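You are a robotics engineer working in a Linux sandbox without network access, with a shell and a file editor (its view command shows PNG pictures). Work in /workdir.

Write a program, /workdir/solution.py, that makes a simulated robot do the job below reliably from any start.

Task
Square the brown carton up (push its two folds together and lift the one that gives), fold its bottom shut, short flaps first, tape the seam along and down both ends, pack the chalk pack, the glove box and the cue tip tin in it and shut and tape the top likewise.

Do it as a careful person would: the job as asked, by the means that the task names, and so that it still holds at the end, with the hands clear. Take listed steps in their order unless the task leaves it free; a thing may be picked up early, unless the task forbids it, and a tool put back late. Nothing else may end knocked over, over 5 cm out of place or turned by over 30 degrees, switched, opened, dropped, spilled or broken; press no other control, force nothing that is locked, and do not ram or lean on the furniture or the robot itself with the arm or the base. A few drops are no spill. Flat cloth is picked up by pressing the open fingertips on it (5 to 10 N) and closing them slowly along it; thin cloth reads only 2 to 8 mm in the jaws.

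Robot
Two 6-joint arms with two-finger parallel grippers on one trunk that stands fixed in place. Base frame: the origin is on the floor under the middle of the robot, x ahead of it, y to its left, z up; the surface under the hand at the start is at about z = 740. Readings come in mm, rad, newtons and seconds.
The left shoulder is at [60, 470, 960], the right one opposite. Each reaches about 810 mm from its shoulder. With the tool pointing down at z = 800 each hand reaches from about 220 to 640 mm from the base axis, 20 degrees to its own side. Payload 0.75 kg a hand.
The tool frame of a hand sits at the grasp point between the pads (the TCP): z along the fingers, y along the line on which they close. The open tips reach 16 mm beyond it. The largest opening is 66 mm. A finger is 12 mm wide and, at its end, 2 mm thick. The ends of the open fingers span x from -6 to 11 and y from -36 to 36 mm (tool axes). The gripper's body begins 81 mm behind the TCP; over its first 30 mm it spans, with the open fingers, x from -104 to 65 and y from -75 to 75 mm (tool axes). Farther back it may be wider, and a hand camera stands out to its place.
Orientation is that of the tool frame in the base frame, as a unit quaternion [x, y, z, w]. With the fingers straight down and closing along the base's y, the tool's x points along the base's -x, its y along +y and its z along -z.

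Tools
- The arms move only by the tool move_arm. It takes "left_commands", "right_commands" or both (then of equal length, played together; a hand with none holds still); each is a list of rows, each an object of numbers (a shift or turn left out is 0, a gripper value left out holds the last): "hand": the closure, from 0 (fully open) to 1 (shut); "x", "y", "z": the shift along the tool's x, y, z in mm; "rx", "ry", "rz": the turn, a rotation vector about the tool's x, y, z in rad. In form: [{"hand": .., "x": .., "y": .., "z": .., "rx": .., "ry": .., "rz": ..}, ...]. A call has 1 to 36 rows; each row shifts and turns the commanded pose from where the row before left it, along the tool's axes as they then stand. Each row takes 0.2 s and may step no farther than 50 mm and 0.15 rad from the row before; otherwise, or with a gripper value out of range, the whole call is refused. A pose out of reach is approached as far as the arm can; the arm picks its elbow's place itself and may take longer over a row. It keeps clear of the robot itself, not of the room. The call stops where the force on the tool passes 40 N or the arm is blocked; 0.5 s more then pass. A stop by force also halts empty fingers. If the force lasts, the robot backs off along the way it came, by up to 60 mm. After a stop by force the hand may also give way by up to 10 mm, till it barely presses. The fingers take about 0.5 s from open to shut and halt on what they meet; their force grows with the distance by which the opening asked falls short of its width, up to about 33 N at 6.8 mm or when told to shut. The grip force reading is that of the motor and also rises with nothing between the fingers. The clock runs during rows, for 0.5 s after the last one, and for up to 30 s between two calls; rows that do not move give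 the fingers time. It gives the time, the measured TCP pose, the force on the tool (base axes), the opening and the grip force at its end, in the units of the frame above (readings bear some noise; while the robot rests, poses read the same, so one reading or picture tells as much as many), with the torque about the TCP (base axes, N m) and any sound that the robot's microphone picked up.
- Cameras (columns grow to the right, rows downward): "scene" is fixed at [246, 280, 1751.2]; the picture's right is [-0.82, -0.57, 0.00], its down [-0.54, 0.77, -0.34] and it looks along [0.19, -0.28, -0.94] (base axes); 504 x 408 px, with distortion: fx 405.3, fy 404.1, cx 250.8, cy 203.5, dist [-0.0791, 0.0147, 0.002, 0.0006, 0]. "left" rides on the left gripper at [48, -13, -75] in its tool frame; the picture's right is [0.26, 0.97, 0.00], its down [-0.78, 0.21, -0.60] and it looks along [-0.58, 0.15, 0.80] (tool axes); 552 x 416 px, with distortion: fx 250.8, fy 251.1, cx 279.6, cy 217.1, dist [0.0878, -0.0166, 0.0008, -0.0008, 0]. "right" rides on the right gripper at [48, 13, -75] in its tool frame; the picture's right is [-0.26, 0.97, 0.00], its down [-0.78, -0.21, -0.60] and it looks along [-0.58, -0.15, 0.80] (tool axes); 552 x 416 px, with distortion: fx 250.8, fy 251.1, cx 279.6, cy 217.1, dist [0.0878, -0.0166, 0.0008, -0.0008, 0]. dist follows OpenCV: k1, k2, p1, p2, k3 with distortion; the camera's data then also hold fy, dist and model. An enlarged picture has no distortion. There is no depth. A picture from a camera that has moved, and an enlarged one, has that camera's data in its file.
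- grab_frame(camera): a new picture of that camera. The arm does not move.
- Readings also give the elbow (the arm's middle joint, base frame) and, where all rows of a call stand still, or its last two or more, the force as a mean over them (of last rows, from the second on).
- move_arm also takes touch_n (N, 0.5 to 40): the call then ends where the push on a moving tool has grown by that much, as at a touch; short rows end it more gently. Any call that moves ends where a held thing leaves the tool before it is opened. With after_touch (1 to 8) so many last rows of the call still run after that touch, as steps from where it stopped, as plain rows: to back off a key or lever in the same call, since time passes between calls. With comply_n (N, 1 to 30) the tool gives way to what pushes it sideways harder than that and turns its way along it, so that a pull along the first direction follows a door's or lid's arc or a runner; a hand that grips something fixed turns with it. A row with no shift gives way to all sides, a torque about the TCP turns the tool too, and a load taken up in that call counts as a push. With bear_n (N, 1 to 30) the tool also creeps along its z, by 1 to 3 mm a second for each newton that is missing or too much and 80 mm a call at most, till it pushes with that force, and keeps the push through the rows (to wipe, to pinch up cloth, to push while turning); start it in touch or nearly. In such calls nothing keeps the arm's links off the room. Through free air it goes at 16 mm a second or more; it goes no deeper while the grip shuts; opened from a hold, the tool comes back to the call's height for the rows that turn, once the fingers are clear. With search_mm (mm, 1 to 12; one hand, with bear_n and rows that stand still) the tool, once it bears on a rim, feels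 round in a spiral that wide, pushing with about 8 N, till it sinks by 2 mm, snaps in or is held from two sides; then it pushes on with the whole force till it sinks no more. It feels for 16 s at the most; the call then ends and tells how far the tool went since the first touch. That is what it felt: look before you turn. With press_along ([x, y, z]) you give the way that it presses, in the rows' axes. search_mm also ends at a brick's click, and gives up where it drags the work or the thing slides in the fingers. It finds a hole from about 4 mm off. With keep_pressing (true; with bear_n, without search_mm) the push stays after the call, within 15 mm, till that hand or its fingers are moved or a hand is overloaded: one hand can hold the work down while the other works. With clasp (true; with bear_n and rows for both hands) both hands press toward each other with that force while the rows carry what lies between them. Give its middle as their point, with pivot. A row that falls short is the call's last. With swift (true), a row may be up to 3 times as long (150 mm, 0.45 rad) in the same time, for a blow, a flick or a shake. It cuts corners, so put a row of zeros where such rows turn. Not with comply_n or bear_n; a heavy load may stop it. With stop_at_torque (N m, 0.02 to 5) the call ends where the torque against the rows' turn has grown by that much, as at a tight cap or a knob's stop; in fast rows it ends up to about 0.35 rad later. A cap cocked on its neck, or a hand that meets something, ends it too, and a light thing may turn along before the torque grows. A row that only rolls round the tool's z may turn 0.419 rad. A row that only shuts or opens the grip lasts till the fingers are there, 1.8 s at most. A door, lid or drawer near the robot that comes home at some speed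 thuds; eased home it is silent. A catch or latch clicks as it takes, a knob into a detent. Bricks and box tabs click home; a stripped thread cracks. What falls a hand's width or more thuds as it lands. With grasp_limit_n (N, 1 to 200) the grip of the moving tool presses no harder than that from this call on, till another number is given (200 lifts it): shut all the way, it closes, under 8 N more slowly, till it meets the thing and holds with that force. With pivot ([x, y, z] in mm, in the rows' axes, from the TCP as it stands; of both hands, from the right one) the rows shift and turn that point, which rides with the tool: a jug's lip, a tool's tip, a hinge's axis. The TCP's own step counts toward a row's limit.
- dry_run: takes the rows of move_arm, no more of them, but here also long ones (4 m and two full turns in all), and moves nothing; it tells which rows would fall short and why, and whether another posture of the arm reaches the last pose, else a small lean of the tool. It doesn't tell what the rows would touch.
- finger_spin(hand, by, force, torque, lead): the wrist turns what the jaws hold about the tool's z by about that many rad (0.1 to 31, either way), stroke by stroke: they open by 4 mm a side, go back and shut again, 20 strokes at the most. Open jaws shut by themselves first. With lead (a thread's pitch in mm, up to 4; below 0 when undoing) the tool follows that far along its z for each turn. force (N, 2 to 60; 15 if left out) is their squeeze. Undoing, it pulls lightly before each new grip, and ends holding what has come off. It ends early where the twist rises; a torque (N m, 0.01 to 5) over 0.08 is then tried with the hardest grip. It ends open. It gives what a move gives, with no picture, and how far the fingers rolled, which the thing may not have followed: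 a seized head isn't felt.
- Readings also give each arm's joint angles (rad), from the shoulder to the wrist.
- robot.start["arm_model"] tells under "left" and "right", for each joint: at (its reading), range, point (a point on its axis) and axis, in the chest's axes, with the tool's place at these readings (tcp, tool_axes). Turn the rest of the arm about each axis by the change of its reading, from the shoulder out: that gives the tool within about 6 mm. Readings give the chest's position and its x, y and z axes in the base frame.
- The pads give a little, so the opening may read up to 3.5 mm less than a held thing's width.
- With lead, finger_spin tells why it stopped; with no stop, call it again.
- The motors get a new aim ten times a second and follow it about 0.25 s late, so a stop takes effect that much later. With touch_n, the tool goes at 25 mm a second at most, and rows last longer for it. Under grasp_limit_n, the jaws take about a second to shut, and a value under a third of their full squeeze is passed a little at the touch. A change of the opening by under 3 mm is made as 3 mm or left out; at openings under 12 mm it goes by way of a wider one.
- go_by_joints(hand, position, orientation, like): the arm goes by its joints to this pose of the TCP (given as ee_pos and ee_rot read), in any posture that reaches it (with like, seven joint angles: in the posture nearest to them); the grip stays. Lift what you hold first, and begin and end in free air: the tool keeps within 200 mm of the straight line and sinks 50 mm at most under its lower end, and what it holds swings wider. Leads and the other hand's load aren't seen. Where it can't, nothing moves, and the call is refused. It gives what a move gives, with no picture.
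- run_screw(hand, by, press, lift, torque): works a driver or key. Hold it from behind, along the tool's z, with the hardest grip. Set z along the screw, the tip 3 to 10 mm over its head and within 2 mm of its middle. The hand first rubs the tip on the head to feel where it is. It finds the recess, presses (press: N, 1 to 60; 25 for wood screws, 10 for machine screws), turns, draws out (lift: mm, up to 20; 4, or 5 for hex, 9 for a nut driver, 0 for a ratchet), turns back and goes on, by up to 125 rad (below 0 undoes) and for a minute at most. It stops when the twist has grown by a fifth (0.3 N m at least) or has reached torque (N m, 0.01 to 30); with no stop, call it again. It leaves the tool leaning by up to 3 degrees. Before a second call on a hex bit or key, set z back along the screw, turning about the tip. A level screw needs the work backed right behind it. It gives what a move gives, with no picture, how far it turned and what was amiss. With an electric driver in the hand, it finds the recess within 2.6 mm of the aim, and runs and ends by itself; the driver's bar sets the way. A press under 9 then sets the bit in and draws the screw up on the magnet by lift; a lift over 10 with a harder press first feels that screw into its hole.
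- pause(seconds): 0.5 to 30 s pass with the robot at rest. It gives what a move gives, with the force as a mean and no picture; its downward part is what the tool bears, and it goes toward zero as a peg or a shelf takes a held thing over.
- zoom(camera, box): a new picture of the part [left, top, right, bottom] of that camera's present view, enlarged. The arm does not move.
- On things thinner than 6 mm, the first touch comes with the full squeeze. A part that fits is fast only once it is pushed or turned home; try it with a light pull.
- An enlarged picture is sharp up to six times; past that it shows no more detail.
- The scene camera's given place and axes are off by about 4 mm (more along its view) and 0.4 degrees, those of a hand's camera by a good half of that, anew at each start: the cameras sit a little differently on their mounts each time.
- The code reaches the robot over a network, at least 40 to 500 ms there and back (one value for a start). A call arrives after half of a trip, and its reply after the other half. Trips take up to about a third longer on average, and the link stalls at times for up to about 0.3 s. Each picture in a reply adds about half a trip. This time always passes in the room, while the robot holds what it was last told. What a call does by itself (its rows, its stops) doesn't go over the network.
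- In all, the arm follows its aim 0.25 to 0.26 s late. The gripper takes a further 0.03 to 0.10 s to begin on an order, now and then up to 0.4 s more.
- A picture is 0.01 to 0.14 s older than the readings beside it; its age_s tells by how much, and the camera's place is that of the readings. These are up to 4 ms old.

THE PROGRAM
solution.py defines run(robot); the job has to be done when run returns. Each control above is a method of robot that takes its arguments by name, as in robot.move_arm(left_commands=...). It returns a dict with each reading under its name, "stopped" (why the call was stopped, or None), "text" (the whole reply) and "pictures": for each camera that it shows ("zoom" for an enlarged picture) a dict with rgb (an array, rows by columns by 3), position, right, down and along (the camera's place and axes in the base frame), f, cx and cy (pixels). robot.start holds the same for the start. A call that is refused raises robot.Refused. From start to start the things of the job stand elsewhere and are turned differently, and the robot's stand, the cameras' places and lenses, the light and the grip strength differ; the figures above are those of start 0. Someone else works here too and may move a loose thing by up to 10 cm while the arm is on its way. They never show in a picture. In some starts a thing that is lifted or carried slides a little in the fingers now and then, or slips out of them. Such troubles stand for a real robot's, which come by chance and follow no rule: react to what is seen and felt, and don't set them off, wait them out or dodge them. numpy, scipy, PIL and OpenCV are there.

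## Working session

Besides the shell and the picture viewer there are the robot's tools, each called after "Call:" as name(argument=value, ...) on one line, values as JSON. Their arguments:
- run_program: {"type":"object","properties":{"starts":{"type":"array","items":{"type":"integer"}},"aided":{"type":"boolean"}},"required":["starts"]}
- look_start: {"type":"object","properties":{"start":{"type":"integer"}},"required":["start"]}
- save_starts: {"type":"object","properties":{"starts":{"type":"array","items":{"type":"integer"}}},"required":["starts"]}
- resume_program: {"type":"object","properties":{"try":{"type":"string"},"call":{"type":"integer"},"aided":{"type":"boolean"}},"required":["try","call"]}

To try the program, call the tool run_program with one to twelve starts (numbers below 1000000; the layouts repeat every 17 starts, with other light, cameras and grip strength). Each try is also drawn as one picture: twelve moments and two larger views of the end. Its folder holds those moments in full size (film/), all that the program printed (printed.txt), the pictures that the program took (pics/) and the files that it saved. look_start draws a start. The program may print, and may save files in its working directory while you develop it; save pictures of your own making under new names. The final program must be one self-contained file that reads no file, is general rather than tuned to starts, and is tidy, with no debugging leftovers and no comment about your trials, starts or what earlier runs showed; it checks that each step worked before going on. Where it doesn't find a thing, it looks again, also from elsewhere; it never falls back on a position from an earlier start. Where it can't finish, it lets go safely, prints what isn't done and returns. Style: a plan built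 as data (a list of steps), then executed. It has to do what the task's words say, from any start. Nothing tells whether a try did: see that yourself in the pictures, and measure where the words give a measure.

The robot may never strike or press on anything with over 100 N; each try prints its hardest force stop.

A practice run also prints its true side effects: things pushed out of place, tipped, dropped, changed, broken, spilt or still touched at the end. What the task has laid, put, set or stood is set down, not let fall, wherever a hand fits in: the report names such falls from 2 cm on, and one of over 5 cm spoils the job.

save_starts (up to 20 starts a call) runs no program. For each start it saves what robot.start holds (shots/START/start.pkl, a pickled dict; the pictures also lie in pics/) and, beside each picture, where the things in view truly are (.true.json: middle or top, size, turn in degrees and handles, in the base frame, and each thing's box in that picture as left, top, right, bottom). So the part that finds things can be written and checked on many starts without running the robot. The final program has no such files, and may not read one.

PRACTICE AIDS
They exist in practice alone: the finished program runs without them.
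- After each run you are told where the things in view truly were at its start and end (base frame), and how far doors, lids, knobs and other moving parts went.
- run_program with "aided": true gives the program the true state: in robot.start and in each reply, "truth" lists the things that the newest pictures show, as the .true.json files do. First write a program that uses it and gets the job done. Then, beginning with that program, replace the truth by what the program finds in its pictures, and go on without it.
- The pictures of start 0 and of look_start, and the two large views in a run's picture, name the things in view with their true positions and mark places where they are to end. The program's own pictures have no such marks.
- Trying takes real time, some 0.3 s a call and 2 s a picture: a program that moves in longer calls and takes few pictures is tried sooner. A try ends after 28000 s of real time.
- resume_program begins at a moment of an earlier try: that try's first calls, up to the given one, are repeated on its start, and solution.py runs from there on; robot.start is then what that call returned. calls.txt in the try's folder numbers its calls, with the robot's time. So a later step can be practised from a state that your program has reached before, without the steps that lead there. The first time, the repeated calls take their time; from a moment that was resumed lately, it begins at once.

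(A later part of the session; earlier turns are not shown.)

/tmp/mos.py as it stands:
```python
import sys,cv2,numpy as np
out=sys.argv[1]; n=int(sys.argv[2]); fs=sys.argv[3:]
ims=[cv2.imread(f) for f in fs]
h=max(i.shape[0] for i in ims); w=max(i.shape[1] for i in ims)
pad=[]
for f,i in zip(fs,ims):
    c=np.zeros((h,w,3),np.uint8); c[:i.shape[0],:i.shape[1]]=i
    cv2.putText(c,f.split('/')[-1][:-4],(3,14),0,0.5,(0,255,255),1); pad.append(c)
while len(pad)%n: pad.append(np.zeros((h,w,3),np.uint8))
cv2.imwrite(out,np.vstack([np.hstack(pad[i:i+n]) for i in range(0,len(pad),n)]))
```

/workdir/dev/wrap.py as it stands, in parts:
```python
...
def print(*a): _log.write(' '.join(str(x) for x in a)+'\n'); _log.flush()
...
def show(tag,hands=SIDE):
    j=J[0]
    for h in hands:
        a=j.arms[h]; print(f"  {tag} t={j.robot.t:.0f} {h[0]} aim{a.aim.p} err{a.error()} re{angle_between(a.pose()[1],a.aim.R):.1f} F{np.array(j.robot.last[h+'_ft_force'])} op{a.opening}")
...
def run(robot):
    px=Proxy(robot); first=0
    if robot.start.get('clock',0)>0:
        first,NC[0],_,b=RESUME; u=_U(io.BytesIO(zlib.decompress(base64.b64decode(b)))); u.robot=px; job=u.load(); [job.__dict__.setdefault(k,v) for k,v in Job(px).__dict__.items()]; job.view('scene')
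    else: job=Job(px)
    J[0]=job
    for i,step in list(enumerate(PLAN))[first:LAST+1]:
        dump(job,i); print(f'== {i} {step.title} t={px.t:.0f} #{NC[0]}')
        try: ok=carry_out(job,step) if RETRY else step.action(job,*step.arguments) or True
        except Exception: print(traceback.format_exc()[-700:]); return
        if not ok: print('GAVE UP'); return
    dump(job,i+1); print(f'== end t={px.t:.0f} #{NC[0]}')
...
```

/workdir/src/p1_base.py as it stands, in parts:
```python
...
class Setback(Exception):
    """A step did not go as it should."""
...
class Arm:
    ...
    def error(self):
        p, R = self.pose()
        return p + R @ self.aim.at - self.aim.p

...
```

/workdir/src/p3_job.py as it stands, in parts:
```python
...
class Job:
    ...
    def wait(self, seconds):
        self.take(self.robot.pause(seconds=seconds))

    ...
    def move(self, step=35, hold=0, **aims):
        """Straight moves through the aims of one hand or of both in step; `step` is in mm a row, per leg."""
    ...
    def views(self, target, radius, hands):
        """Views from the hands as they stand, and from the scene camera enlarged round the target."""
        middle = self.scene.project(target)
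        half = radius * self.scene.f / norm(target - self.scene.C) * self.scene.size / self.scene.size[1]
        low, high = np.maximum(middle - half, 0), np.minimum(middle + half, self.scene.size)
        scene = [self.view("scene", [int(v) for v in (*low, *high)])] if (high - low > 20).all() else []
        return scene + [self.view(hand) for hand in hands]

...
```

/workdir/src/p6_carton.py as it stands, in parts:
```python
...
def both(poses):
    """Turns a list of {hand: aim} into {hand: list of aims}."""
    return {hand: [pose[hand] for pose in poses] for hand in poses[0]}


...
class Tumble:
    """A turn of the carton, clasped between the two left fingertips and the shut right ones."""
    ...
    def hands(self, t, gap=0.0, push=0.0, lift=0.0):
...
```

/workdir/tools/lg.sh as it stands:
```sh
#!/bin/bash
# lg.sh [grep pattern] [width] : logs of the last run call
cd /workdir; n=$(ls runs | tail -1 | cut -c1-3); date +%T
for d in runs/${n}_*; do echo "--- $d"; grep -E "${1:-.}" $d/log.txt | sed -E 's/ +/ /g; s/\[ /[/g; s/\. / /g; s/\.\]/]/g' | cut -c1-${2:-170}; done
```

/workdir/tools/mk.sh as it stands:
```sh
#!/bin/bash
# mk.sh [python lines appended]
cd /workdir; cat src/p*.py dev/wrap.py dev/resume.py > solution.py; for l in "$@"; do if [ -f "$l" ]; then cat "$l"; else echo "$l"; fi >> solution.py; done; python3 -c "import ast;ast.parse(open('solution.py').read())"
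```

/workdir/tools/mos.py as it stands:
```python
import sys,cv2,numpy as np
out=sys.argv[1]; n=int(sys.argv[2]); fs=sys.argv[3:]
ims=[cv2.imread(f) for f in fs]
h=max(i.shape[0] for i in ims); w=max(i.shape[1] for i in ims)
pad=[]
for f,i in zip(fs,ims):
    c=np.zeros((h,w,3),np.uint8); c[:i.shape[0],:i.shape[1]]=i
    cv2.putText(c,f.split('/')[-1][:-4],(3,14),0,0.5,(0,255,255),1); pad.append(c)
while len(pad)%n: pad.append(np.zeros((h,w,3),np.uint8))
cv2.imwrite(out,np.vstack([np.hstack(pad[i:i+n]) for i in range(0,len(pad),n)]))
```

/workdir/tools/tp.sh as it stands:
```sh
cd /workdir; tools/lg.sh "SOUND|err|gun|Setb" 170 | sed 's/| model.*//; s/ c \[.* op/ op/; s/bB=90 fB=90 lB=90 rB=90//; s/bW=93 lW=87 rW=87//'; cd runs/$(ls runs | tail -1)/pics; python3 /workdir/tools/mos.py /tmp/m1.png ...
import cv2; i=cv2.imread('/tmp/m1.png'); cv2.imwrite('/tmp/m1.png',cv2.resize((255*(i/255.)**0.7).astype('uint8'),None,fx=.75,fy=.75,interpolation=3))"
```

```bash
cd /workdir && sed -i 's/traceback.format_exc()\[-700:\]/" <".join(f.name for f in traceback.extract_tb(__import__("sys").exc_info()[2])[1:]),"\\nEXC",traceback.format_exc().splitlines()[-1]/' dev/wrap.py; tools/lg.sh . 200 | sed 's/bB=90 fB=90 lB=90 rB=90//; s/bW=93 lW=87 rW=87//'
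```

```text
15:45:29
--- runs/050_start14
== 9 stand it on its bottom t=418 #266
 carton #270 [378.2 -90.7 20.5 92.7 90 90 90 90 ] n315 s0.97 d1.2 err [0.7 -0.3 -0.5]  
 carton #274 [378.6 -90.2 20.5 92.6 90 90 90 90 ] n130 s0.96 d0.6 err [1.1 0.1 -0.5]  bt=2 
 perform t=432 l aim[350.7 -17.1 851.2] err[1 1 -1.3] re0.9 F[-5.2 11.7 2.2] op59.0
 perform t=432 r aim[405.7 -164.2 851.2] err[3.9 -0.1 0.6] re0.6 F[8.8 -6.2 -3.9] op0.0
 perform t=432 #276 [378.5 -92.3 21 ] tilt 90  bt=1 
 perform t=444 l aim[400 58.5 819.5] err[1.4 -2 6.6] re0.5 F[2.9 5.5 1.4] op59.0
 perform t=444 r aim[400 -98.5 819.5] err[2.3 -0.3 -1.5] re0.2 F[6.1 -5 -4.3] op0.0
 perform t=444 #279 [396 -21.2 -0 ] tilt 90 bB=90 fB=90 lB=90 bt=2 ft=-1 
 perform t=447 l aim[400 128.5 867.5] err[-0.4 -1.5 -1 ] re0.6 F[4.7 -2.5 -4 ] op59.0
 perform t=447 r aim[400 -168.5 867.5] err[1.7 -1 -1.1] re0.7 F[4.4 2.2 -3.3] op0.0
 perform t=447 #281 [396 -20.2 -0 ] tilt 90 bB=90 fB=90 lB=90 bt=1 ft=-1 
 carton #285 [396.3 -20.3 0.1 92.9 -0.7 -2.9 0.5 0.4] n246 s0.86 d1.4 err [0.3 -0 0.1]  bt=1 ft=-1 
== 10 spread the top's long flaps t=450 #285
 carton #288 [396.3 -20.2 0.1 92.9 -0.6 -2.9 0.5 0.2] n242 s0.85 d1.4 err [0.3 0 0.1]  bt=1 ft=-1 
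 carton #292 [393.9 -18.8 0.1 93.3 1.4 -8.2 1.7 2.6] n83 s0.94 d1.7 err [-2.1 1.4 0.1]  bt=1 ft=-1 
 spread_long_flaps t=463 l aim[396.1 98 871.2] err[2.4 3.5 2.4] re0.4 F[3 -3.9 1.2] op0.0
 spread_long_flaps t=463 r aim[396.4 -138.5 871.2] err[1.7 19.6 42.3] re5.5 F[-4.5 1.3 34.9] op0.0
 spread_long_flaps t=463 #294 [396 -42.2 0 ] tilt 89  ft=15 
 w t=463 l aim[396.1 98 871.2] err[2.4 3.5 2.4] re0.4 F[3 -3.9 1.2] op0.0
 w t=463 r aim[396.4 -138.5 871.2] err[1.7 19.6 42.3] re5.5 F[-4.5 1.3 34.9] op0.0
 w t=463 #295 [396 -42.2 0 ] tilt 89  ft=15 
 spread_long_flaps t=471 l aim[396.1 59.1 973.2] err[1.3 3.2 -3.6] re1.0 F[0.4 1.3 -3 ] op0.0
 spread_long_flaps t=471 r aim[396.4 -99.6 973.2] err[-1 -2.1 -2.5] re0.7 F[0.3 0.7 -2.2] op0.0
 spread_long_flaps t=471 #298 [397 -27.2 0 ] tilt 90  ft=2 
 carton #302 [397.3 -24.5 -0.3 92.4 1 -3.6 0.4 0.5] n245 s0.84 d1.4 err [0.3 2.8 -0.3]  ft=2 
Traceback (most recent call last):
 File "solution.py", line 1894, in run
 try: ok=carry_out(job,step) if RETRY else step.action(job,*step.arguments) or True
 ~~~~~~~~~~~^^^^^^^^^^^^^^^^^^^^^
 File "solution.py", line 1474, in spread_long_flaps
 raise Setback("a long flap does not stay spread")
<run_path>.Setback: a long flap does not stay spread
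```

```bash
cd /workdir && cat > dev/x10.py <<'E'
def perform(self, job, push):
    job.move((25, 8, 8), **both([self.hands(0, 22), self.hands(0), self.hands(0, push=push)]))
    ts=np.linspace(0, 1, 25)
    for k in range(0,24,3):
        job.move(20, **both([self.hands(t, push=push, lift=12) for t in ts[k+(k>0):k+4]]))
        show('t%.2f'%ts[k+3]); job.views(np.array([390,-50,880.]),200,['left']); print({k:np.array(T[k]['centre']) for k in ('brown carton','brown carton left bottom flap','brown carton right bottom flap') if k in T})
    raise Setback('end')
Tumble.perform=perform
E
tools/mk.sh dev/x10.py
```

```text
(no output)
```

Call:
resume_program(try="049_start14", call=265, aided=true)

```text
start 14: the program ran to its end; ended at 449 s after 34 calls; force stops 0; side effects: carton is still touched; carton back is still touched; picture: runs/051_start14/film.png
truly, at the start (base frame, mm): brown carton middle [351.0, -79.0, 742.0], turned -67.0 degrees; chalk pack middle [354.0, 232.0, 753.0], turned -168.0 degrees; brown carton inside top [310.0, -96.0, 818.0], turned -67.0 degrees; glove box middle [481.0, 130.0, 756.0], turned 114.0 degrees; cue tip tin middle [527.0, -5.0, 752.0], turned 6.0 degrees; brown carton front bottom flap middle [269.0, -113.0, 742.0], turned to 0.0 degrees (shut 90.0, open 0.0); brown carton left bottom flap middle [260.0, -79.0, 748.0], turned to 0.0 degrees (shut 90.0, open 0.0); brown carton left wall middle [338.0, -47.0, 748.0], turned to 2.0 degrees (shut 90.0, open 0.0); brown carton back wall middle [409.0, -218.0, 751.0], turned to 178.0 degrees (shut 90.0, open 0.0); brown carton back bottom flap middle [327.0, -252.0, 751.0], turned to 0.0 degrees (shut 90.0, open 0.0); brown carton left top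 flap middle [416.0, -14.0, 748.0], turned to 0.0 degrees (shut 90.0, open 0.0); brown carton front top flap middle [434.0, -45.0, 742.0], turned to 0.0 degrees (shut 90.0, open 0.0); brown carton right bottom flap middle [344.0, -283.0, 744.0], turned to -0.0 degrees (shut 90.0, open 0.0); brown carton right wall middle [423.0, -250.0, 744.0], turned to 2.0 degrees (shut 90.0, open 0.0); brown carton back top flap middle [491.0, -184.0, 751.0], turned to 0.0 degrees (shut 90.0, open 0.0); brown carton right top flap middle [501.0, -218.0, 744.0], turned to -0.0 degrees (shut 90.0, open 0.0)
truly, at the end (base frame, mm): brown carton middle [393.0, -98.0, 866.0], turned 0.0 degrees; chalk pack middle [354.0, 232.0, 753.0], turned -168.0 degrees; brown carton inside top [394.0, -21.0, 911.0], turned 0.0 degrees; brown carton back wall middle [400.0, 56.0, 866.0], turned to 92.6 degrees (shut 90.0, open 0.0); brown carton front top flap middle [393.0, -99.0, 778.0], turned to -1.4 degrees (shut 90.0, open 0.0); brown carton back top flap middle [400.0, 55.0, 778.0], turned to 1.7 degrees (shut 90.0, open 0.0); brown carton back bottom flap middle [400.0, 18.0, 917.0], turned to 90.2 degrees (shut 90.0, open 0.0); brown carton front bottom flap middle [393.0, -60.0, 917.0], turned to 90.2 degrees (shut 90.0, open 0.0); brown carton right top flap middle [509.0, -21.0, 782.0], turned to -0.0 degrees (shut 90.0, open 0.0); brown carton left bottom flap middle [323.0, -22.0, 913.0], turned to 89.9 degrees (shut 90.0, open 0.0); brown carton left wall middle [285.0, -21.0, 866.0], turned to 87.4 degrees (shut 90.0, open 0.0); brown carton left top flap middle [285.0, -21.0, 782.0], turned to -0.0 degrees (shut 90.0, open 0.0); leaflet middle [736.0, -53.0, 873.0], turned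 -91.0 degrees; red tape gun middle [547.0, -499.0, 769.0], turned -10.0 degrees
truly, parts that move: brown carton front bottom flap turns from 90 (shut) to 0 (open) degrees: 0 at the start, 0 to 90.3 on the way, 90.2 at the end; brown carton left bottom flap turns from 90 (shut) to 0 (open) degrees: 0 at the start, 0 to 90.2 on the way, 89.9 at the end; brown carton left wall turns from 90 (shut) to 0 (open) degrees: 2 at the start, 2 to 87.4 on the way, 87.4 at the end; brown carton back wall turns from 90 (shut) to 0 (open) degrees: 178 at the start, 92.6 to 178 on the way, 92.6 at the end; brown carton back bottom flap turns from 90 (shut) to 0 (open) degrees: 0 at the start, 0 to 90.3 on the way, 90.2 at the end; brown carton left top flap turns from 90 (shut) to 0 (open) degrees: 0 at the start, 0 to 0 on the way, -0 at the end; brown carton front top flap turns from 90 (shut) to 0 (open) degrees: 0 at the start, -1.4 to 0.9 on the way, -1.4 at the end; brown carton right bottom flap turns from 90 (shut) to 0 (open) degrees: -0 at the start, -0 to 90 on the way, 90 at the end
```

```bash
cd /workdir && tools/lg.sh . 200 | sed 's/bB=90 fB=90 lB=90 rB=90//; s/bW=93 lW=87 rW=87//; s/brown carton//g; s/array//g'; tools/tp.sh 8 >/dev/null
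```

```text
15:47:27
--- runs/051_start14
== 9 stand it on its bottom t=418 #266
 carton #270 [378.1 -89.4 20.5 92.6 90 90 90 90 ] n285 s0.95 d1.3 err [0.6 1 -0.5]  
 carton #274 [378.4 -89.2 20.4 92.4 90 90 90 90 ] n118 s0.98 d0.6 err [0.9 1.1 -0.6]  bt=2 
 t0.12 t=434 l aim[362.1 -4.2 898.4] err[-1.3 -1.3 -2 ] re0.4 F[1.6 -0.2 -5.1] op59.0
 t0.12 t=434 r aim[410.4 -153.6 898.4] err[2.9 -0 0.2] re0.4 F[8.3 -5.5 -4.8] op0.0
{'': ([404., -156., 881]), ' left bottom flap': ([308., -107., 917]), ' right bottom flap': ([449., -62., 913])}
 t0.25 t=436 l aim[373 6.5 911.3] err[-1.7 -1.1 0.4] re0.2 F[-0.3 4 2 ] op59.0
 t0.25 t=436 r aim[414.6 -144.9 911.3] err[0.8 0.8 3.3] re0.8 F[2.4 -7.1 3.7] op0.0
{'': ([408., -146., 895]), ' left bottom flap': ([310., -94., 915]), ' right bottom flap': ([449., -62., 913])}
 t0.38 t=438 l aim[382.4 16.3 899.9] err[-1.7 -1.9 1.3] re0.4 F[-3.9 8.1 4.6] op59.0
 t0.38 t=438 r aim[417.2 -136.8 899.9] err[2.8 1.7 5.3] re0.9 F[-3.3 -7 3.6] op0.0
{'': ([408., -138., 884]), ' left bottom flap': ([312., -88., 919]), ' right bottom flap': ([449., -62., 913])}
 t0.50 t=440 l aim[389.9 25.2 866 ] err[-2.1 -3.5 8.2] re1.1 F[-7.9 12.1 9.3] op58.0
 t0.50 t=440 r aim[417.8 -129.3 866 ] err[5.3 1.1 11.8] re1.7 F[-4 -10.3 8.4] op0.0
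{'': ([404., -133., 866]), ' left bottom flap': ([317., -78., 913]), ' right bottom flap': ([449., -62., 913])}
 t0.62 t=442 l aim[395 33.6 883.2] err[-4.3 -4.4 -3 ] re0.8 F[-2.5 5.7 -4.3] op59.0
 t0.62 t=442 r aim[416 -122 883.2] err[3.8 0.4 0.1] re0.5 F[1.3 -5.7 -3.2] op0.0
{'': ([401., -125., 871]), ' left bottom flap': ([317., -63., 915]), ' right bottom flap': ([449., -62., 913])}
 t0.75 t=444 l aim[398.1 41.8 880.3] err[-4.3 -4 -4 ] re1.0 F[-2.1 6.1 -3.8] op59.0
 t0.75 t=444 r aim[412.1 -114.6 880.3] err[5.5 0.1 0.7] re0.4 F[5.2 -5.7 -3.4] op0.0
{'': ([398., -117., 870]), ' left bottom flap': ([320., -49., 915]), ' right bottom flap': ([449., -62., 913])}
 t0.88 t=446 l aim[399.5 50 858 ] err[-2.7 -4.8 5.1] re1.2 F[-3.8 6.9 0.2] op58.3
 t0.88 t=446 r aim[406.5 -106.8 858 ] err[9.9 -2.2 10.3] re1.6 F[5.3 -6.8 3.2] op0.0
{'': ([396., -109., 866]), ' left bottom flap': ([323., -36., 913]), ' right bottom flap': ([449., -62., 913])}
 t1.00 t=448 l aim[400 58.5 819.5] err[1.5 -2.3 5.9] re0.7 F[2.9 4.8 2 ] op59.0
 t1.00 t=448 r aim[400 -98.5 819.5] err[2.1 -0.4 -1.2] re0.5 F[6.6 -3.8 -4.8] op0.0
{'': ([393., -98., 866]), ' left bottom flap': ([323., -22., 913]), ' right bottom flap': ([449., -62., 913])}
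tumble <perform 
EXC <run_path>.Setback: end
```

View /tmp/m1.png

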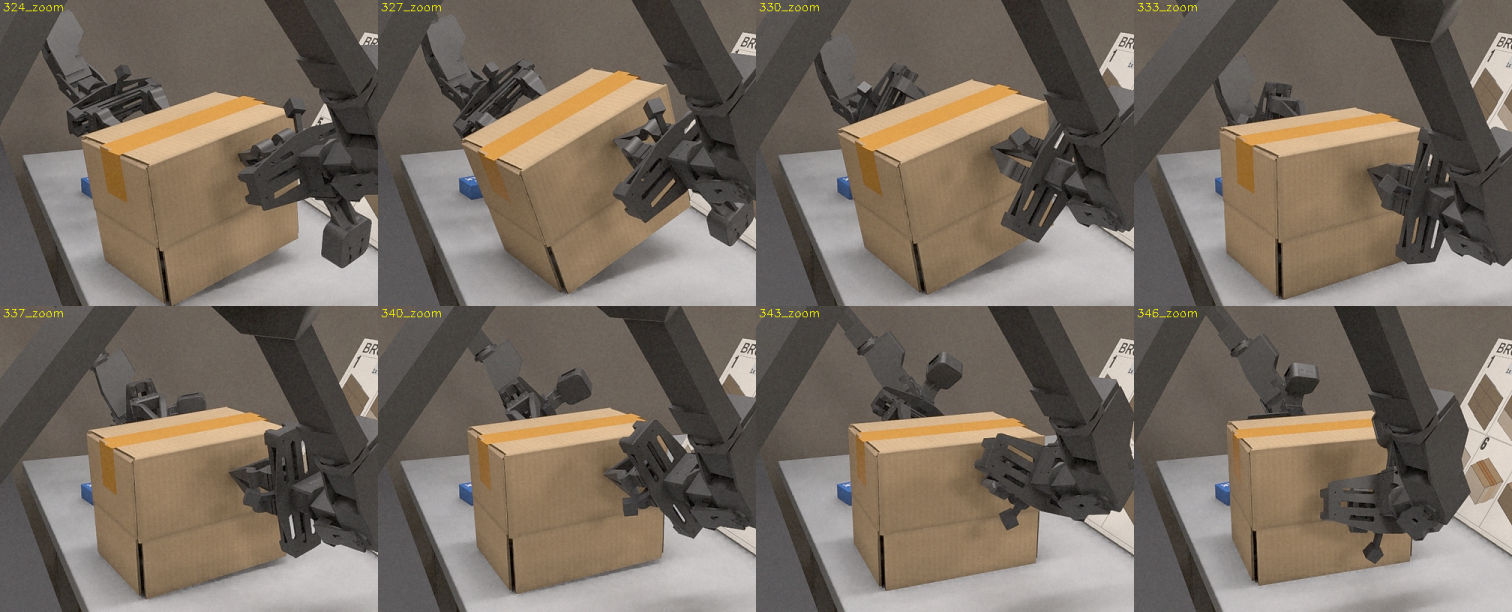

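```bash
cd /workdir && sed -i 's/^def perform(self, job, push):/&\n    push=17/' dev/x10.py && tools/mk.sh dev/x10.py
```

```text
(no output)
```

Call:
resume_program(try="049_start14", call=265, aided=true)

```text
start 14: the program ran to its end; ended at 449 s after 34 calls; force stops 0; side effects: carton is still touched; carton back is still touched; carton back top is still touched; picture: runs/052_start14/film.png
truly, at the start (base frame, mm): brown carton middle [351.0, -79.0, 742.0], turned -67.0 degrees; chalk pack middle [354.0, 232.0, 753.0], turned -168.0 degrees; brown carton inside top [310.0, -96.0, 818.0], turned -67.0 degrees; glove box middle [481.0, 130.0, 756.0], turned 114.0 degrees; cue tip tin middle [527.0, -5.0, 752.0], turned 6.0 degrees; brown carton front bottom flap middle [269.0, -113.0, 742.0], turned to 0.0 degrees (shut 90.0, open 0.0); brown carton left bottom flap middle [260.0, -79.0, 748.0], turned to 0.0 degrees (shut 90.0, open 0.0); brown carton left wall middle [338.0, -47.0, 748.0], turned to 2.0 degrees (shut 90.0, open 0.0); brown carton back wall middle [409.0, -218.0, 751.0], turned to 178.0 degrees (shut 90.0, open 0.0); brown carton back bottom flap middle [327.0, -252.0, 751.0], turned to 0.0 degrees (shut 90.0, open 0.0); brown carton left top flap middle [416.0, -14.0, 748.0], turned to 0.0 degrees (shut 90.0, open 0.0); brown carton front top flap middle [434.0, -45.0, 742.0], turned to 0.0 degrees (shut 90.0, open 0.0); brown carton right bottom flap middle [344.0, -283.0, 744.0], turned to -0.0 degrees (shut 90.0, open 0.0); brown carton right wall middle [423.0, -250.0, 744.0], turned to 2.0 degrees (shut 90.0, open 0.0); brown carton back top flap middle [491.0, -184.0, 751.0], turned to 0.0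 degrees (shut 90.0, open 0.0); brown carton right top flap middle [501.0, -218.0, 744.0], turned to -0.0 degrees (shut 90.0, open 0.0)
truly, at the end (base frame, mm): brown carton middle [402.0, -95.0, 875.0], turned 1.0 degrees; chalk pack middle [354.0, 232.0, 753.0], turned -168.0 degrees; brown carton inside top [400.0, -16.0, 915.0], turned 1.0 degrees; brown carton back wall middle [405.0, 58.0, 866.0], turned to 92.6 degrees (shut 90.0, open 0.0); brown carton front top flap middle [402.0, -101.0, 787.0], turned to -0.9 degrees (shut 90.0, open 0.0); brown carton back top flap middle [405.0, 53.0, 778.0], turned to 0.6 degrees (shut 90.0, open 0.0); brown carton back bottom flap middle [406.0, 23.0, 919.0], turned to 90.2 degrees (shut 90.0, open 0.0); brown carton front bottom flap middle [401.0, -54.0, 924.0], turned to 90.2 degrees (shut 90.0, open 0.0); brown carton left bottom flap middle [330.0, -19.0, 918.0], turned to 89.9 degrees (shut 90.0, open 0.0); brown carton right top flap middle [515.0, -21.0, 786.0], turned to 0.0 degrees (shut 90.0, open 0.0); brown carton left wall middle [292.0, -20.0, 871.0], turned to 87.4 degrees (shut 90.0, open 0.0); brown carton left top flap middle [292.0, -26.0, 786.0], turned to 0.0 degrees (shut 90.0, open 0.0); leaflet middle [736.0, -53.0, 873.0], turned -91.0 degrees; red tape gun middle [547.0, -499.0, 769.0], turned -10.0 degrees
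truly, parts that move: brown carton front bottom flap turns from 90 (shut) to 0 (open) degrees: 0 at the start, 0 to 90.3 on the way, 90.2 at the end; brown carton left bottom flap turns from 90 (shut) to 0 (open) degrees: 0 at the start, 0 to 90.2 on the way, 89.9 at the end; brown carton left wall turns from 90 (shut) to 0 (open) degrees: 2 at the start, 2 to 87.5 on the way, 87.4 at the end; brown carton back wall turns from 90 (shut) to 0 (open) degrees: 178 at the start, 92.6 to 178 on the way, 92.6 at the end; brown carton back bottom flap turns from 90 (shut) to 0 (open) degrees: 0 at the start, 0 to 90.3 on the way, 90.2 at the end; brown carton left top flap turns from 90 (shut) to 0 (open) degrees: 0 at the start, 0 to 0 on the way, 0 at the end; brown carton front top flap turns from 90 (shut) to 0 (open) degrees: 0 at the start, -4.2 to 0.9 on the way, -0.9 at the end; brown carton right bottom flap turns from 90 (shut) to 0 (open) degrees: -0 at the start, -0 to 90 on the way, 89.9 at the end
```

```bash
cd /workdir && tools/lg.sh . 200 | sed 's/bB=90 fB=90 lB=90 rB=90//; s/bW=93 lW=87 rW=87//; s/brown carton//g; s/array//g; s/, . right bottom.*//'; tools/tp.sh 8 >/dev/null
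```

```text
15:49:45
--- runs/052_start14
== 9 stand it on its bottom t=418 #266
 carton #270 [378.2 -89.3 20.5 92.6 90 90 90 90 ] n288 s0.94 d1.2 err [0.7 1 -0.5]  
 carton #274 [378.4 -89.1 20.5 92.4 90 90 90 90 ] n119 s0.98 d0.6 err [0.9 1.3 -0.5]  bt=2 
 t0.12 t=434 l aim[362.2 -4.2 898.4] err[-1.1 -0.3 -2.8] re0.6 F[-0.6 8 -4.5] op59.0
 t0.12 t=434 r aim[410.5 -153.6 898.4] err[0.8 1 1 ] re0.4 F[10.9 -14.2 -4.4] op0.0
{'': ([405., -155., 889]), ' left bottom flap': ([309., -104., 920])
 t0.25 t=436 l aim[373 6.5 911.3] err[-2.2 -2 2.9] re0.6 F[-1.6 11.7 2.7] op59.0
 t0.25 t=436 r aim[414.6 -144.9 911.3] err[0.1 0.4 4 ] re0.7 F[5 -16.3 3.8] op0.0
{'': ([412., -145., 902]), ' left bottom flap': ([311., -94., 908])
 t0.38 t=438 l aim[382.5 16.3 899.9] err[2.3 -0.6 6 ] re0.9 F[-4.2 15.4 5.4] op59.4
 t0.38 t=438 r aim[417.3 -136.8 899.9] err[5.4 2.8 15.1] re2.1 F[-0.6 -15.8 10.1] op0.0
{'': ([417., -136., 900]), ' left bottom flap': ([316., -87., 910])
 t0.50 t=441 l aim[389.9 25.2 866 ] err[-4 -2.3 -1.8] re0.9 F[-7.4 18 3.8] op59.0
 t0.50 t=441 r aim[417.8 -129.3 866 ] err[3.5 2 9.3] re1.4 F[-0.8 -16.7 6.7] op0.0
{'': ([409., -131., 868]), ' left bottom flap': ([321., -79., 916])
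 t0.62 t=443 l aim[395 33.6 883.2] err[-8.2 -4.1 -10.4] re2.3 F[-4.2 14.4 -6.7] op59.4
 t0.62 t=443 r aim[416 -121.9 883.2] err[2.9 1.2 4.9] re1.0 F[1.4 -14.7 0.5] op0.0
{'': ([408., -125., 877]), ' left bottom flap': ([316., -71., 916])
 t0.75 t=445 l aim[398.1 41.8 880.3] err[-9.2 -3.4 -14.8] re2.5 F[-2.5 14 -8.4] op59.8
 t0.75 t=445 r aim[412.1 -114.6 880.3] err[4.6 2.3 6.4] re1.2 F[4.7 -14.1 0.7] op0.0
{'': ([405., -115., 876]), ' left bottom flap': ([320., -51., 916])
 t0.88 t=447 l aim[399.5 50 858 ] err[-7.7 -3.6 -8 ] re1.6 F[-3.5 15.1 -5.7] op59.0
 t0.88 t=447 r aim[406.5 -106.8 858 ] err[8.1 0.4 15.5] re2.3 F[6.1 -15.4 7.1] op0.0
{'': ([400., -107., 866]), ' left bottom flap': ([326., -36., 913])
 t1.00 t=449 l aim[400 58.5 819.5] err[-3 -2.8 -1 ] re0.6 F[4.7 12.1 -1.6] op59.0
 t1.00 t=449 r aim[400 -98.5 819.5] err[3.8 0.6 7.7] re0.7 F[5 -13.4 0.1] op0.0
{'': ([402., -95., 876]), ' left bottom flap': ([330., -19., 918])
tumble <perform 
EXC <run_path>.Setback: end
```

View /tmp/m1.png

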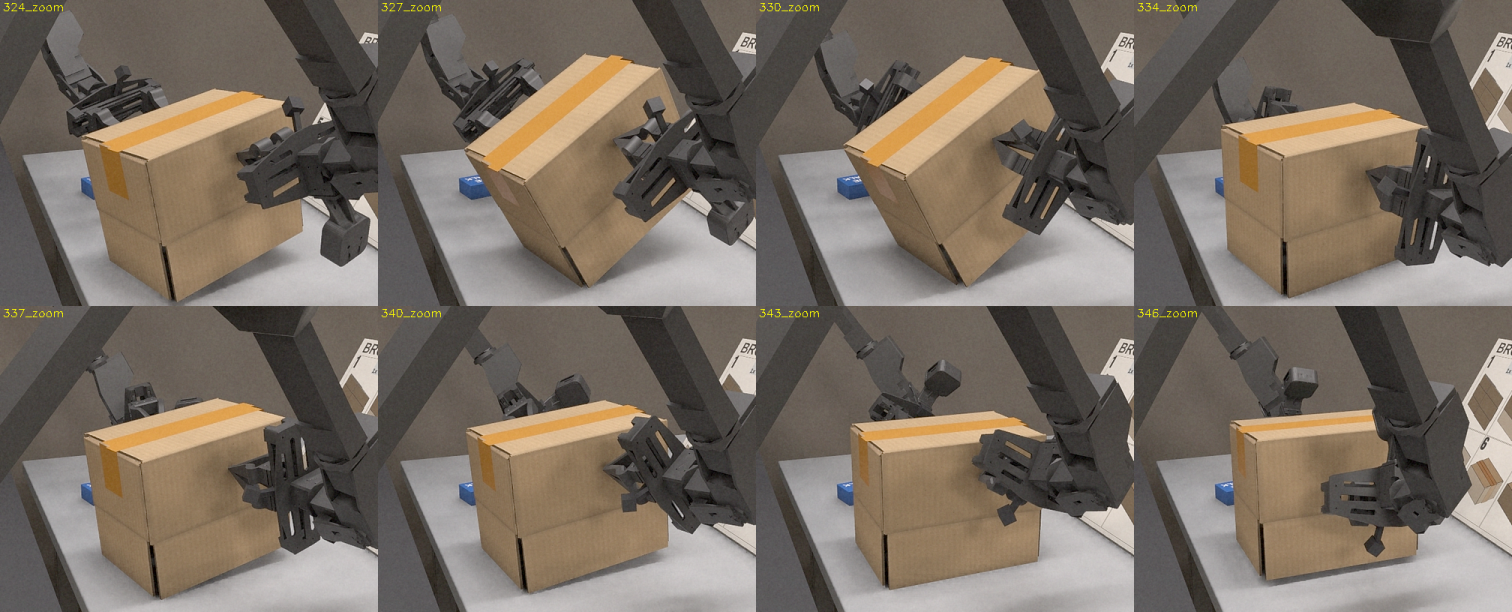

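```bash
cd /workdir && cat > dev/x10.py <<'E'
def perform(self, job, push):
    push=12
    def look(tag):
        show(tag); job.views(np.array([390,-50,900.]),220,['left']); print({k[13:]:np.array(T[k]['centre']) for k in ('brown carton','brown carton back wall','brown carton left wall','brown carton right wall') if k in T and T[k]['n']>=NC[0]-1})
    job.move((25, 8, 8), **both([self.hands(0, 22), self.hands(0), self.hands(0, push=push)]))
    look('clasp')
    job.move(6, **both([self.hands(0, push=push,lift=30)])); look('30')
    job.move(12, **both([self.hands(0, push=push,lift=80)])); look('80')
    job.wait(3); look('w')
    self.height=lambda t:126.25
    ts=np.linspace(0, 1, 25)
    for k in range(0,24,6):
        job.move(20, **both([self.hands(t, push=push, lift=80) for t in ts[k+1:k+7]])); look('t%.2f'%ts[k+6])
    raise Setback('end')
Tumble.perform=perform
E
tools/mk.sh dev/x10.py
```

```text
(no output)
```

Call:
resume_program(try="049_start14", call=265, aided=true)

```text
start 14: the program ran to its end; ended at 453 s after 33 calls; force stops 0; side effects: none; picture: runs/053_start14/film.png
truly, at the start (base frame, mm): brown carton middle [351.0, -79.0, 742.0], turned -67.0 degrees; chalk pack middle [354.0, 232.0, 753.0], turned -168.0 degrees; brown carton inside top [310.0, -96.0, 818.0], turned -67.0 degrees; glove box middle [481.0, 130.0, 756.0], turned 114.0 degrees; cue tip tin middle [527.0, -5.0, 752.0], turned 6.0 degrees; brown carton front bottom flap middle [269.0, -113.0, 742.0], turned to 0.0 degrees (shut 90.0, open 0.0); brown carton left bottom flap middle [260.0, -79.0, 748.0], turned to 0.0 degrees (shut 90.0, open 0.0); brown carton left wall middle [338.0, -47.0, 748.0], turned to 2.0 degrees (shut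 90.0, open 0.0); brown carton back wall middle [409.0, -218.0, 751.0], turned to 178.0 degrees (shut 90.0, open 0.0); brown carton back bottom flap middle [327.0, -252.0, 751.0], turned to 0.0 degrees (shut 90.0, open 0.0); brown carton left top flap middle [416.0, -14.0, 748.0], turned to 0.0 degrees (shut 90.0, open 0.0); brown carton front top flap middle [434.0, -45.0, 742.0], turned to 0.0 degrees (shut 90.0, open 0.0); brown carton right bottom flap middle [344.0, -283.0, 744.0], turned to -0.0 degrees (shut 90.0, open 0.0); brown carton right wall middle [423.0, -250.0, 744.0], turned to 2.0 degrees (shut 90.0, open 0.0); brown carton back top flap middle [491.0, -184.0, 751.0], turned to 0.0 degrees (shut 90.0, open 0.0); brown carton right top flap middle [501.0, -218.0, 744.0], turned to -0.0 degrees (shut 90.0, open 0.0)
truly, at the end (base frame, mm): brown carton middle [398.0, -163.0, 866.0], turned 17.0 degrees; chalk pack middle [354.0, 232.0, 753.0], turned -168.0 degrees; brown carton inside top [376.0, -90.0, 911.0], turned 17.0 degrees; brown carton front bottom flap middle [387.0, -127.0, 917.0], turned to 90.2 degrees (shut 90.0, open 0.0); brown carton back bottom flap middle [371.0, -51.0, 917.0], turned to 90.3 degrees (shut 90.0, open 0.0); brown carton left bottom flap middle [309.0, -112.0, 913.0], turned to 90.0 degrees (shut 90.0, open 0.0); brown carton back wall middle [360.0, -14.0, 866.0], turned to 92.6 degrees (shut 90.0, open 0.0); brown carton right wall middle [486.0, -56.0, 866.0], turned to 87.4 degrees (shut 90.0, open 0.0); brown carton left wall middle [272.0, -121.0, 866.0], turned to 87.4 degrees (shut 90.0, open 0.0); brown carton front top flap middle [398.0, -163.0, 778.0], turned to 0.8 degrees (shut 90.0, open 0.0);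 brown carton left top flap middle [272.0, -121.0, 782.0], turned to -0.0 degrees (shut 90.0, open 0.0); leaflet middle [736.0, -53.0, 873.0], turned -91.0 degrees
truly, parts that move: brown carton front bottom flap turns from 90 (shut) to 0 (open) degrees: 0 at the start, 0 to 90.3 on the way, 90.2 at the end; brown carton left bottom flap turns from 90 (shut) to 0 (open) degrees: 0 at the start, 0 to 90.2 on the way, 90 at the end; brown carton left wall turns from 90 (shut) to 0 (open) degrees: 2 at the start, 2 to 87.4 on the way, 87.4 at the end; brown carton back wall turns from 90 (shut) to 0 (open) degrees: 178 at the start, 92.6 to 178 on the way, 92.6 at the end; brown carton back bottom flap turns from 90 (shut) to 0 (open) degrees: 0 at the start, 0 to 90.3 on the way, 90.3 at the end; brown carton left top flap turns from 90 (shut) to 0 (open) degrees: 0 at the start, 0 to 0 on the way, -0 at the end; brown carton front top flap turns from 90 (shut) to 0 (open) degrees: 0 at the start, 0 to 0.9 on the way, 0.8 at the end; brown carton right bottom flap turns from 90 (shut) to 0 (open) degrees: -0 at the start, -0 to 90 on the way, 90 at the end
```

```bash
cd /workdir && tools/lg.sh . 200 | sed 's/bB=90 fB=90 lB=90 rB=90//; s/bW=93 lW=87 rW=87//; s/brown carton//g; s/array//g; s/, . right bottom.*//'; tools/tp.sh 8 >/dev/null
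```

```text
15:51:43
--- runs/053_start14
== 9 stand it on its bottom t=418 #266
 carton #270 [378.1 -89.4 20.5 92.6 90 90 90 90 ] n283 s0.94 d1.3 err [0.6 1 -0.5]  
 carton #274 [378.4 -89.2 20.5 92.4 90 90 90 90 ] n118 s0.98 d0.6 err [0.9 1.2 -0.5]  bt=2 
 clasp t=432 l aim[350.6 -15.8 851.2] err[-1 -0.1 -1.2] re0.7 F[-7.2 14.5 1.1] op59.0
 clasp t=432 r aim[405.6 -162.9 851.2] err[2.8 -0.9 -0.7] re0.7 F[10.1 -10.5 -3.2] op0.0
{'': ([404., -164., 866]), 'back wall': ([356., -18., 866]), 'left wall': ([276., -130., 866]), 'right wall': ([485., -51., 866])}
 30 t=434 l aim[350.6 -15.8 881.2] err[-2.4 -0.6 -4.3] re0.4 F[0.2 4.9 -4.9] op59.0
 30 t=434 r aim[405.6 -162.9 881.2] err[2 -0.7 0.6] re0.6 F[8.8 -9.9 -4.1] op0.0
{'': ([404., -164., 867]), 'back wall': ([356., -17., 866]), 'left wall': ([275., -129., 867]), 'right wall': ([485., -51., 867])}
 80 t=436 l aim[350.6 -15.8 931.2] err[-7 -7.1 3.7] re0.7 F[-0.4 1.5 -4.2] op59.0
 80 t=436 r aim[405.6 -162.9 931.2] err[-20 23.5 1.8] re4.1 F[-1.2 -0.8 -3.9] op0.0
{'': ([398., -163., 866]), 'back wall': ([360., -14., 866]), 'left wall': ([272., -121., 866]), 'right wall': ([486., -56., 866])}
 w t=440 l aim[350.6 -15.8 931.2] err[-6.7 -7.9 5.6] re0.9 F[0.1 1.1 -4.9] op59.0
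 w t=440 r aim[405.6 -162.9 931.2] err[-19.5 23.8 2.8] re4.2 F[0.3 0.9 -3.3] op0.0
{'': ([398., -163., 866]), 'back wall': ([360., -14., 866]), 'left wall': ([272., -121., 866]), 'right wall': ([486., -56., 866])}
 t0.25 t=443 l aim[373 6.5 935.6] err[-13.2 -11.7 5.3] re2.1 F[0.9 -1.9 3.1] op59.0
 t0.25 t=443 r aim[414.6 -144.9 935.6] err[-19.7 20.6 2.5] re3.9 F[1.7 0.6 2.2] op0.0
{'': ([398., -163., 866]), 'back wall': ([360., -14., 866]), 'left wall': ([272., -121., 866]), 'right wall': ([486., -56., 866])}
 t0.50 t=446 l aim[389.9 25.2 946.2] err[-16.8 -14.5 4.2] re2.3 F[-4.5 3.4 2.4] op59.0
 t0.50 t=446 r aim[417.8 -129.3 946.2] err[-18.5 21.2 2.8] re3.7 F[-5.1 -3.1 2.3] op0.0
{'': ([398., -163., 866]), 'back wall': ([360., -14., 866]), 'left wall': ([272., -121., 866]), 'right wall': ([486., -56., 866])}
 t0.75 t=450 l aim[398.1 41.8 956.9] err[-18.4 -17.4 0.6] re2.3 F[-1.1 0.4 -3.9] op59.0
 t0.75 t=450 r aim[412.1 -114.6 956.9] err[-15 19.3 1.8] re2.9 F[1.1 -0.1 -3.3] op0.0
{'': ([398., -163., 866]), 'back wall': ([360., -14., 866]), 'left wall': ([272., -121., 866]), 'right wall': ([486., -56., 866])}
 t1.00 t=453 l aim[400 58.5 961.2] err[-20.1 -18.1 2.4] re2.6 F[5.6 -3 -1.5] op59.0
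 t1.00 t=453 r aim[400 -98.5 961.2] err[-15.3 16.5 3.5] re2.8 F[5.7 3.7 -1.7] op0.0
{'': ([398., -163., 866]), 'back wall': ([360., -14., 866]), 'left wall': ([272., -121., 866]), 'right wall': ([486., -56., 866])}
tumble <perform 
EXC <run_path>.Setback: end
```

View /tmp/m1.png

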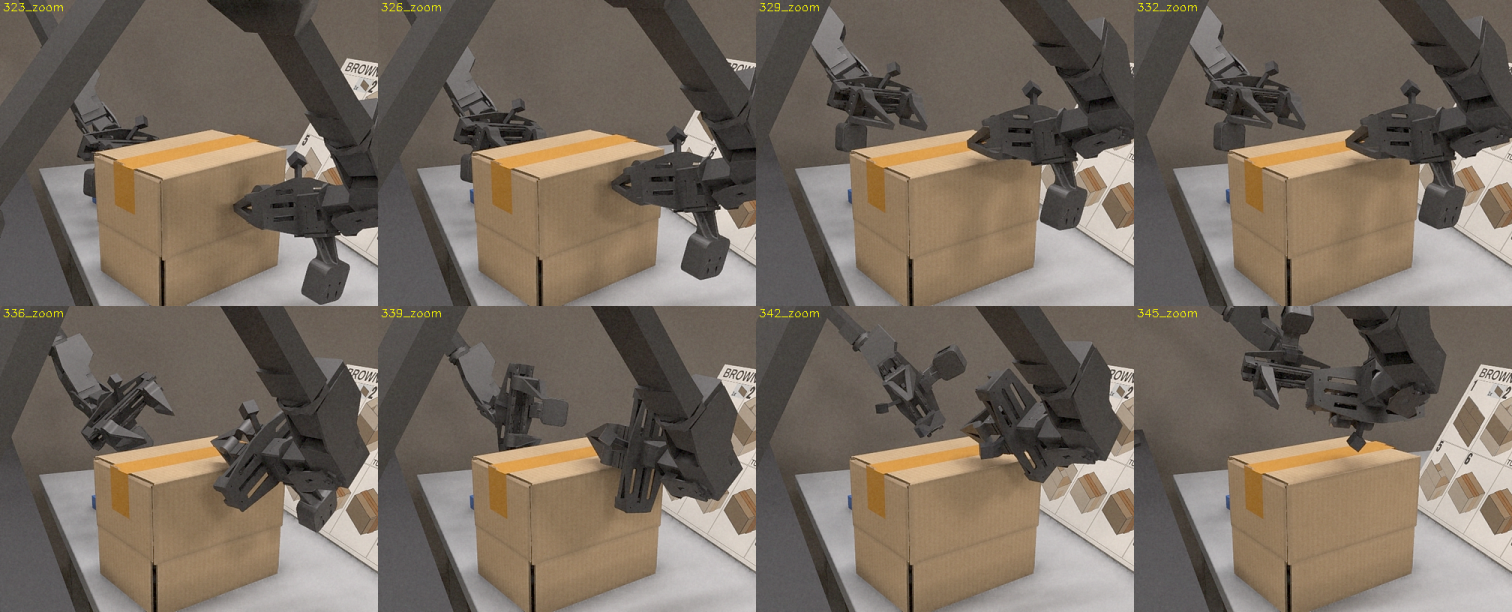

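```bash
cd /workdir && cat > dev/x10.py <<'E'
def perform(self, job, push):
    def look(tag):
        job.views(np.array([390,-50,900.]),220,['left']); print(tag,[round(a.error()[2],1) for a in job.arms.values()],{k[13:]:T[k]['centre'][2] for k in ('brown carton','brown carton back wall','brown carton left wall','brown carton right wall') if k in T and T[k]['n']>=NC[0]-1})
    for push,tilt,sp in ((12,-20,6),(12,-20,6),(12,0,6),(20,0,6),(7,0,15)):
        self.tilts=(tilt,tilt)
        job.move((25, 8, 8), **both([self.hands(0, 22), self.hands(0), self.hands(0, push=push)]))
        job.move(sp, **both([self.hands(0, push=push,lift=30)])); look(f'{push} {tilt} up')
        job.wait(2); look('   w')
        job.move(6, **both([self.hands(0, push=push,lift=-8)])); look('   down')
        job.move(8, **both([self.hands(0), self.hands(0, 22)]))
    raise Setback('end')
Tumble.perform=perform
E
tools/mk.sh dev/x10.py
```

```text
(no output)
```

Call:
resume_program(try="049_start14", call=265, aided=true)

```text
start 14: the program ran to its end; ended at 486 s after 64 calls; force stops 0; side effects: none; picture: runs/054_start14/film.png
truly, at the start (base frame, mm): brown carton middle [351.0, -79.0, 742.0], turned -67.0 degrees; chalk pack middle [354.0, 232.0, 753.0], turned -168.0 degrees; brown carton inside top [310.0, -96.0, 818.0], turned -67.0 degrees; glove box middle [481.0, 130.0, 756.0], turned 114.0 degrees; cue tip tin middle [527.0, -5.0, 752.0], turned 6.0 degrees; brown carton front bottom flap middle [269.0, -113.0, 742.0], turned to 0.0 degrees (shut 90.0, open 0.0); brown carton left bottom flap middle [260.0, -79.0, 748.0], turned to 0.0 degrees (shut 90.0, open 0.0); brown carton left wall middle [338.0, -47.0, 748.0], turned to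 2.0 degrees (shut 90.0, open 0.0); brown carton back wall middle [409.0, -218.0, 751.0], turned to 178.0 degrees (shut 90.0, open 0.0); brown carton back bottom flap middle [327.0, -252.0, 751.0], turned to 0.0 degrees (shut 90.0, open 0.0); brown carton left top flap middle [416.0, -14.0, 748.0], turned to 0.0 degrees (shut 90.0, open 0.0); brown carton front top flap middle [434.0, -45.0, 742.0], turned to 0.0 degrees (shut 90.0, open 0.0); brown carton right bottom flap middle [344.0, -283.0, 744.0], turned to -0.0 degrees (shut 90.0, open 0.0); brown carton right wall middle [423.0, -250.0, 744.0], turned to 2.0 degrees (shut 90.0, open 0.0); brown carton back top flap middle [491.0, -184.0, 751.0], turned to 0.0 degrees (shut 90.0, open 0.0); brown carton right top flap middle [501.0, -218.0, 744.0], turned to -0.0 degrees (shut 90.0, open 0.0)
truly, at the end (base frame, mm): brown carton middle [402.0, -162.0, 866.0], turned 21.0 degrees; chalk pack middle [354.0, 232.0, 753.0], turned -168.0 degrees; brown carton inside top [375.0, -90.0, 911.0], turned 21.0 degrees; brown carton back wall middle [354.0, -16.0, 866.0], turned to 92.6 degrees (shut 90.0, open 0.0); brown carton back top flap middle [354.0, -16.0, 778.0], turned to 0.0 degrees (shut 90.0, open 0.0); brown carton back bottom flap middle [367.0, -52.0, 917.0], turned to 90.1 degrees (shut 90.0, open 0.0); brown carton front top flap middle [402.0, -161.0, 778.0], turned to 0.9 degrees (shut 90.0, open 0.0); brown carton front bottom flap middle [389.0, -126.0, 917.0], turned to 90.2 degrees (shut 90.0, open 0.0); brown carton right wall middle [483.0, -49.0, 866.0], turned to 87.4 degrees (shut 90.0, open 0.0); brown carton left bottom flap middle [310.0, -116.0, 913.0], turned to 89.9 degrees (shut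 90.0, open 0.0); brown carton right top flap middle [483.0, -49.0, 782.0], turned to -0.0 degrees (shut 90.0, open 0.0); brown carton left wall middle [273.0, -128.0, 866.0], turned to 87.4 degrees (shut 90.0, open 0.0); brown carton left top flap middle [273.0, -128.0, 782.0], turned to -0.0 degrees (shut 90.0, open 0.0); red tape gun middle [547.0, -499.0, 769.0], turned -10.0 degrees; leaflet middle [736.0, -53.0, 873.0], turned -91.0 degrees
truly, parts that move: brown carton front bottom flap turns from 90 (shut) to 0 (open) degrees: 0 at the start, 0 to 90.3 on the way, 90.2 at the end; brown carton left bottom flap turns from 90 (shut) to 0 (open) degrees: 0 at the start, 0 to 90.2 on the way, 89.9 at the end; brown carton left wall turns from 90 (shut) to 0 (open) degrees: 2 at the start, 2 to 87.4 on the way, 87.4 at the end; brown carton back wall turns from 90 (shut) to 0 (open) degrees: 178 at the start, 92.6 to 178 on the way, 92.6 at the end; brown carton back bottom flap turns from 90 (shut) to 0 (open) degrees: 0 at the start, 0 to 90.3 on the way, 90.1 at the end; brown carton left top flap turns from 90 (shut) to 0 (open) degrees: 0 at the start, 0 to 0 on the way, -0 at the end; brown carton front top flap turns from 90 (shut) to 0 (open) degrees: 0 at the start, 0 to 0.9 on the way, 0.9 at the end; brown carton right bottom flap turns from 90 (shut) to 0 (open) degrees: -0 at the start, -0 to 90 on the way, 90 at the end
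```

```bash
cd /workdir && tools/lg.sh . 200 | sed 's/bB=90 fB=90 lB=90 rB=90//; s/bW=93 lW=87 rW=87//; s/np.float64//g'
```

```text
15:54:41
--- runs/054_start14
== 9 stand it on its bottom t=418 #266
 carton #270 [378.1 -89.3 20.5 92.6 90 90 90 90 ] n285 s0.94 d1.3 err [0.6 1 -0.5]  
 carton #274 [378.3 -89.3 20.4 92.4 90 90 90 90 ] n117 s0.98 d0.6 err [0.8 1 -0.6]  bt=2 
12 -20 up [(-3.8), (0.8)] {'': 867.0, 'back wall': 866.0, 'left wall': 867.0, 'right wall': 867.0}
 w [(-4.0), (1.1)] {'': 868.0, 'back wall': 866.0, 'left wall': 867.0, 'right wall': 867.0}
 down [(-0.7), (2.6)] {'': 867.0, 'back wall': 866.0, 'left wall': 867.0, 'right wall': 867.0}
12 -20 up [(-3.6), (-0.1)] {'': 866.0, 'back wall': 866.0, 'left wall': 866.0, 'right wall': 866.0}
 w [(-3.3), (0.3)] {'': 867.0, 'back wall': 866.0, 'left wall': 867.0, 'right wall': 867.0}
 down [(-2.2), (3.5)] {'': 868.0, 'back wall': 866.0, 'left wall': 867.0, 'right wall': 867.0}
12 0 up [(-3.4), (-1.6)] {'': 893.0, 'back wall': 889.0, 'left wall': 892.0, 'right wall': 890.0}
 w [(-3.5), (-1.1)] {'': 893.0, 'back wall': 889.0, 'left wall': 892.0, 'right wall': 890.0}
 down [(13.1), (10.4)] {'': 867.0, 'back wall': 868.0, 'left wall': 868.0, 'right wall': 867.0}
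20 0 up [(9.1), (9.6)] {'': 896.0, 'back wall': 893.0, 'left wall': 895.0, 'right wall': 895.0}
 w [(9.2), (9.9)] {'': 897.0, 'back wall': 893.0, 'left wall': 895.0, 'right wall': 895.0}
 down [(19.5), (17.6)] {'': 866.0, 'back wall': 866.0, 'left wall': 866.0, 'right wall': 866.0}
7 0 up [(8.1), (11.1)] {'': 866.0, 'back wall': 866.0, 'left wall': 866.0, 'right wall': 866.0}
 w [(7.9), (11.6)] {'': 866.0, 'back wall': 866.0, 'left wall': 866.0, 'right wall': 866.0}
 down [(13.4), (14.1)] {'': 866.0, 'back wall': 866.0, 'left wall': 866.0, 'right wall': 866.0}
tumble <perform 
EXC <run_path>.Setback: end
```

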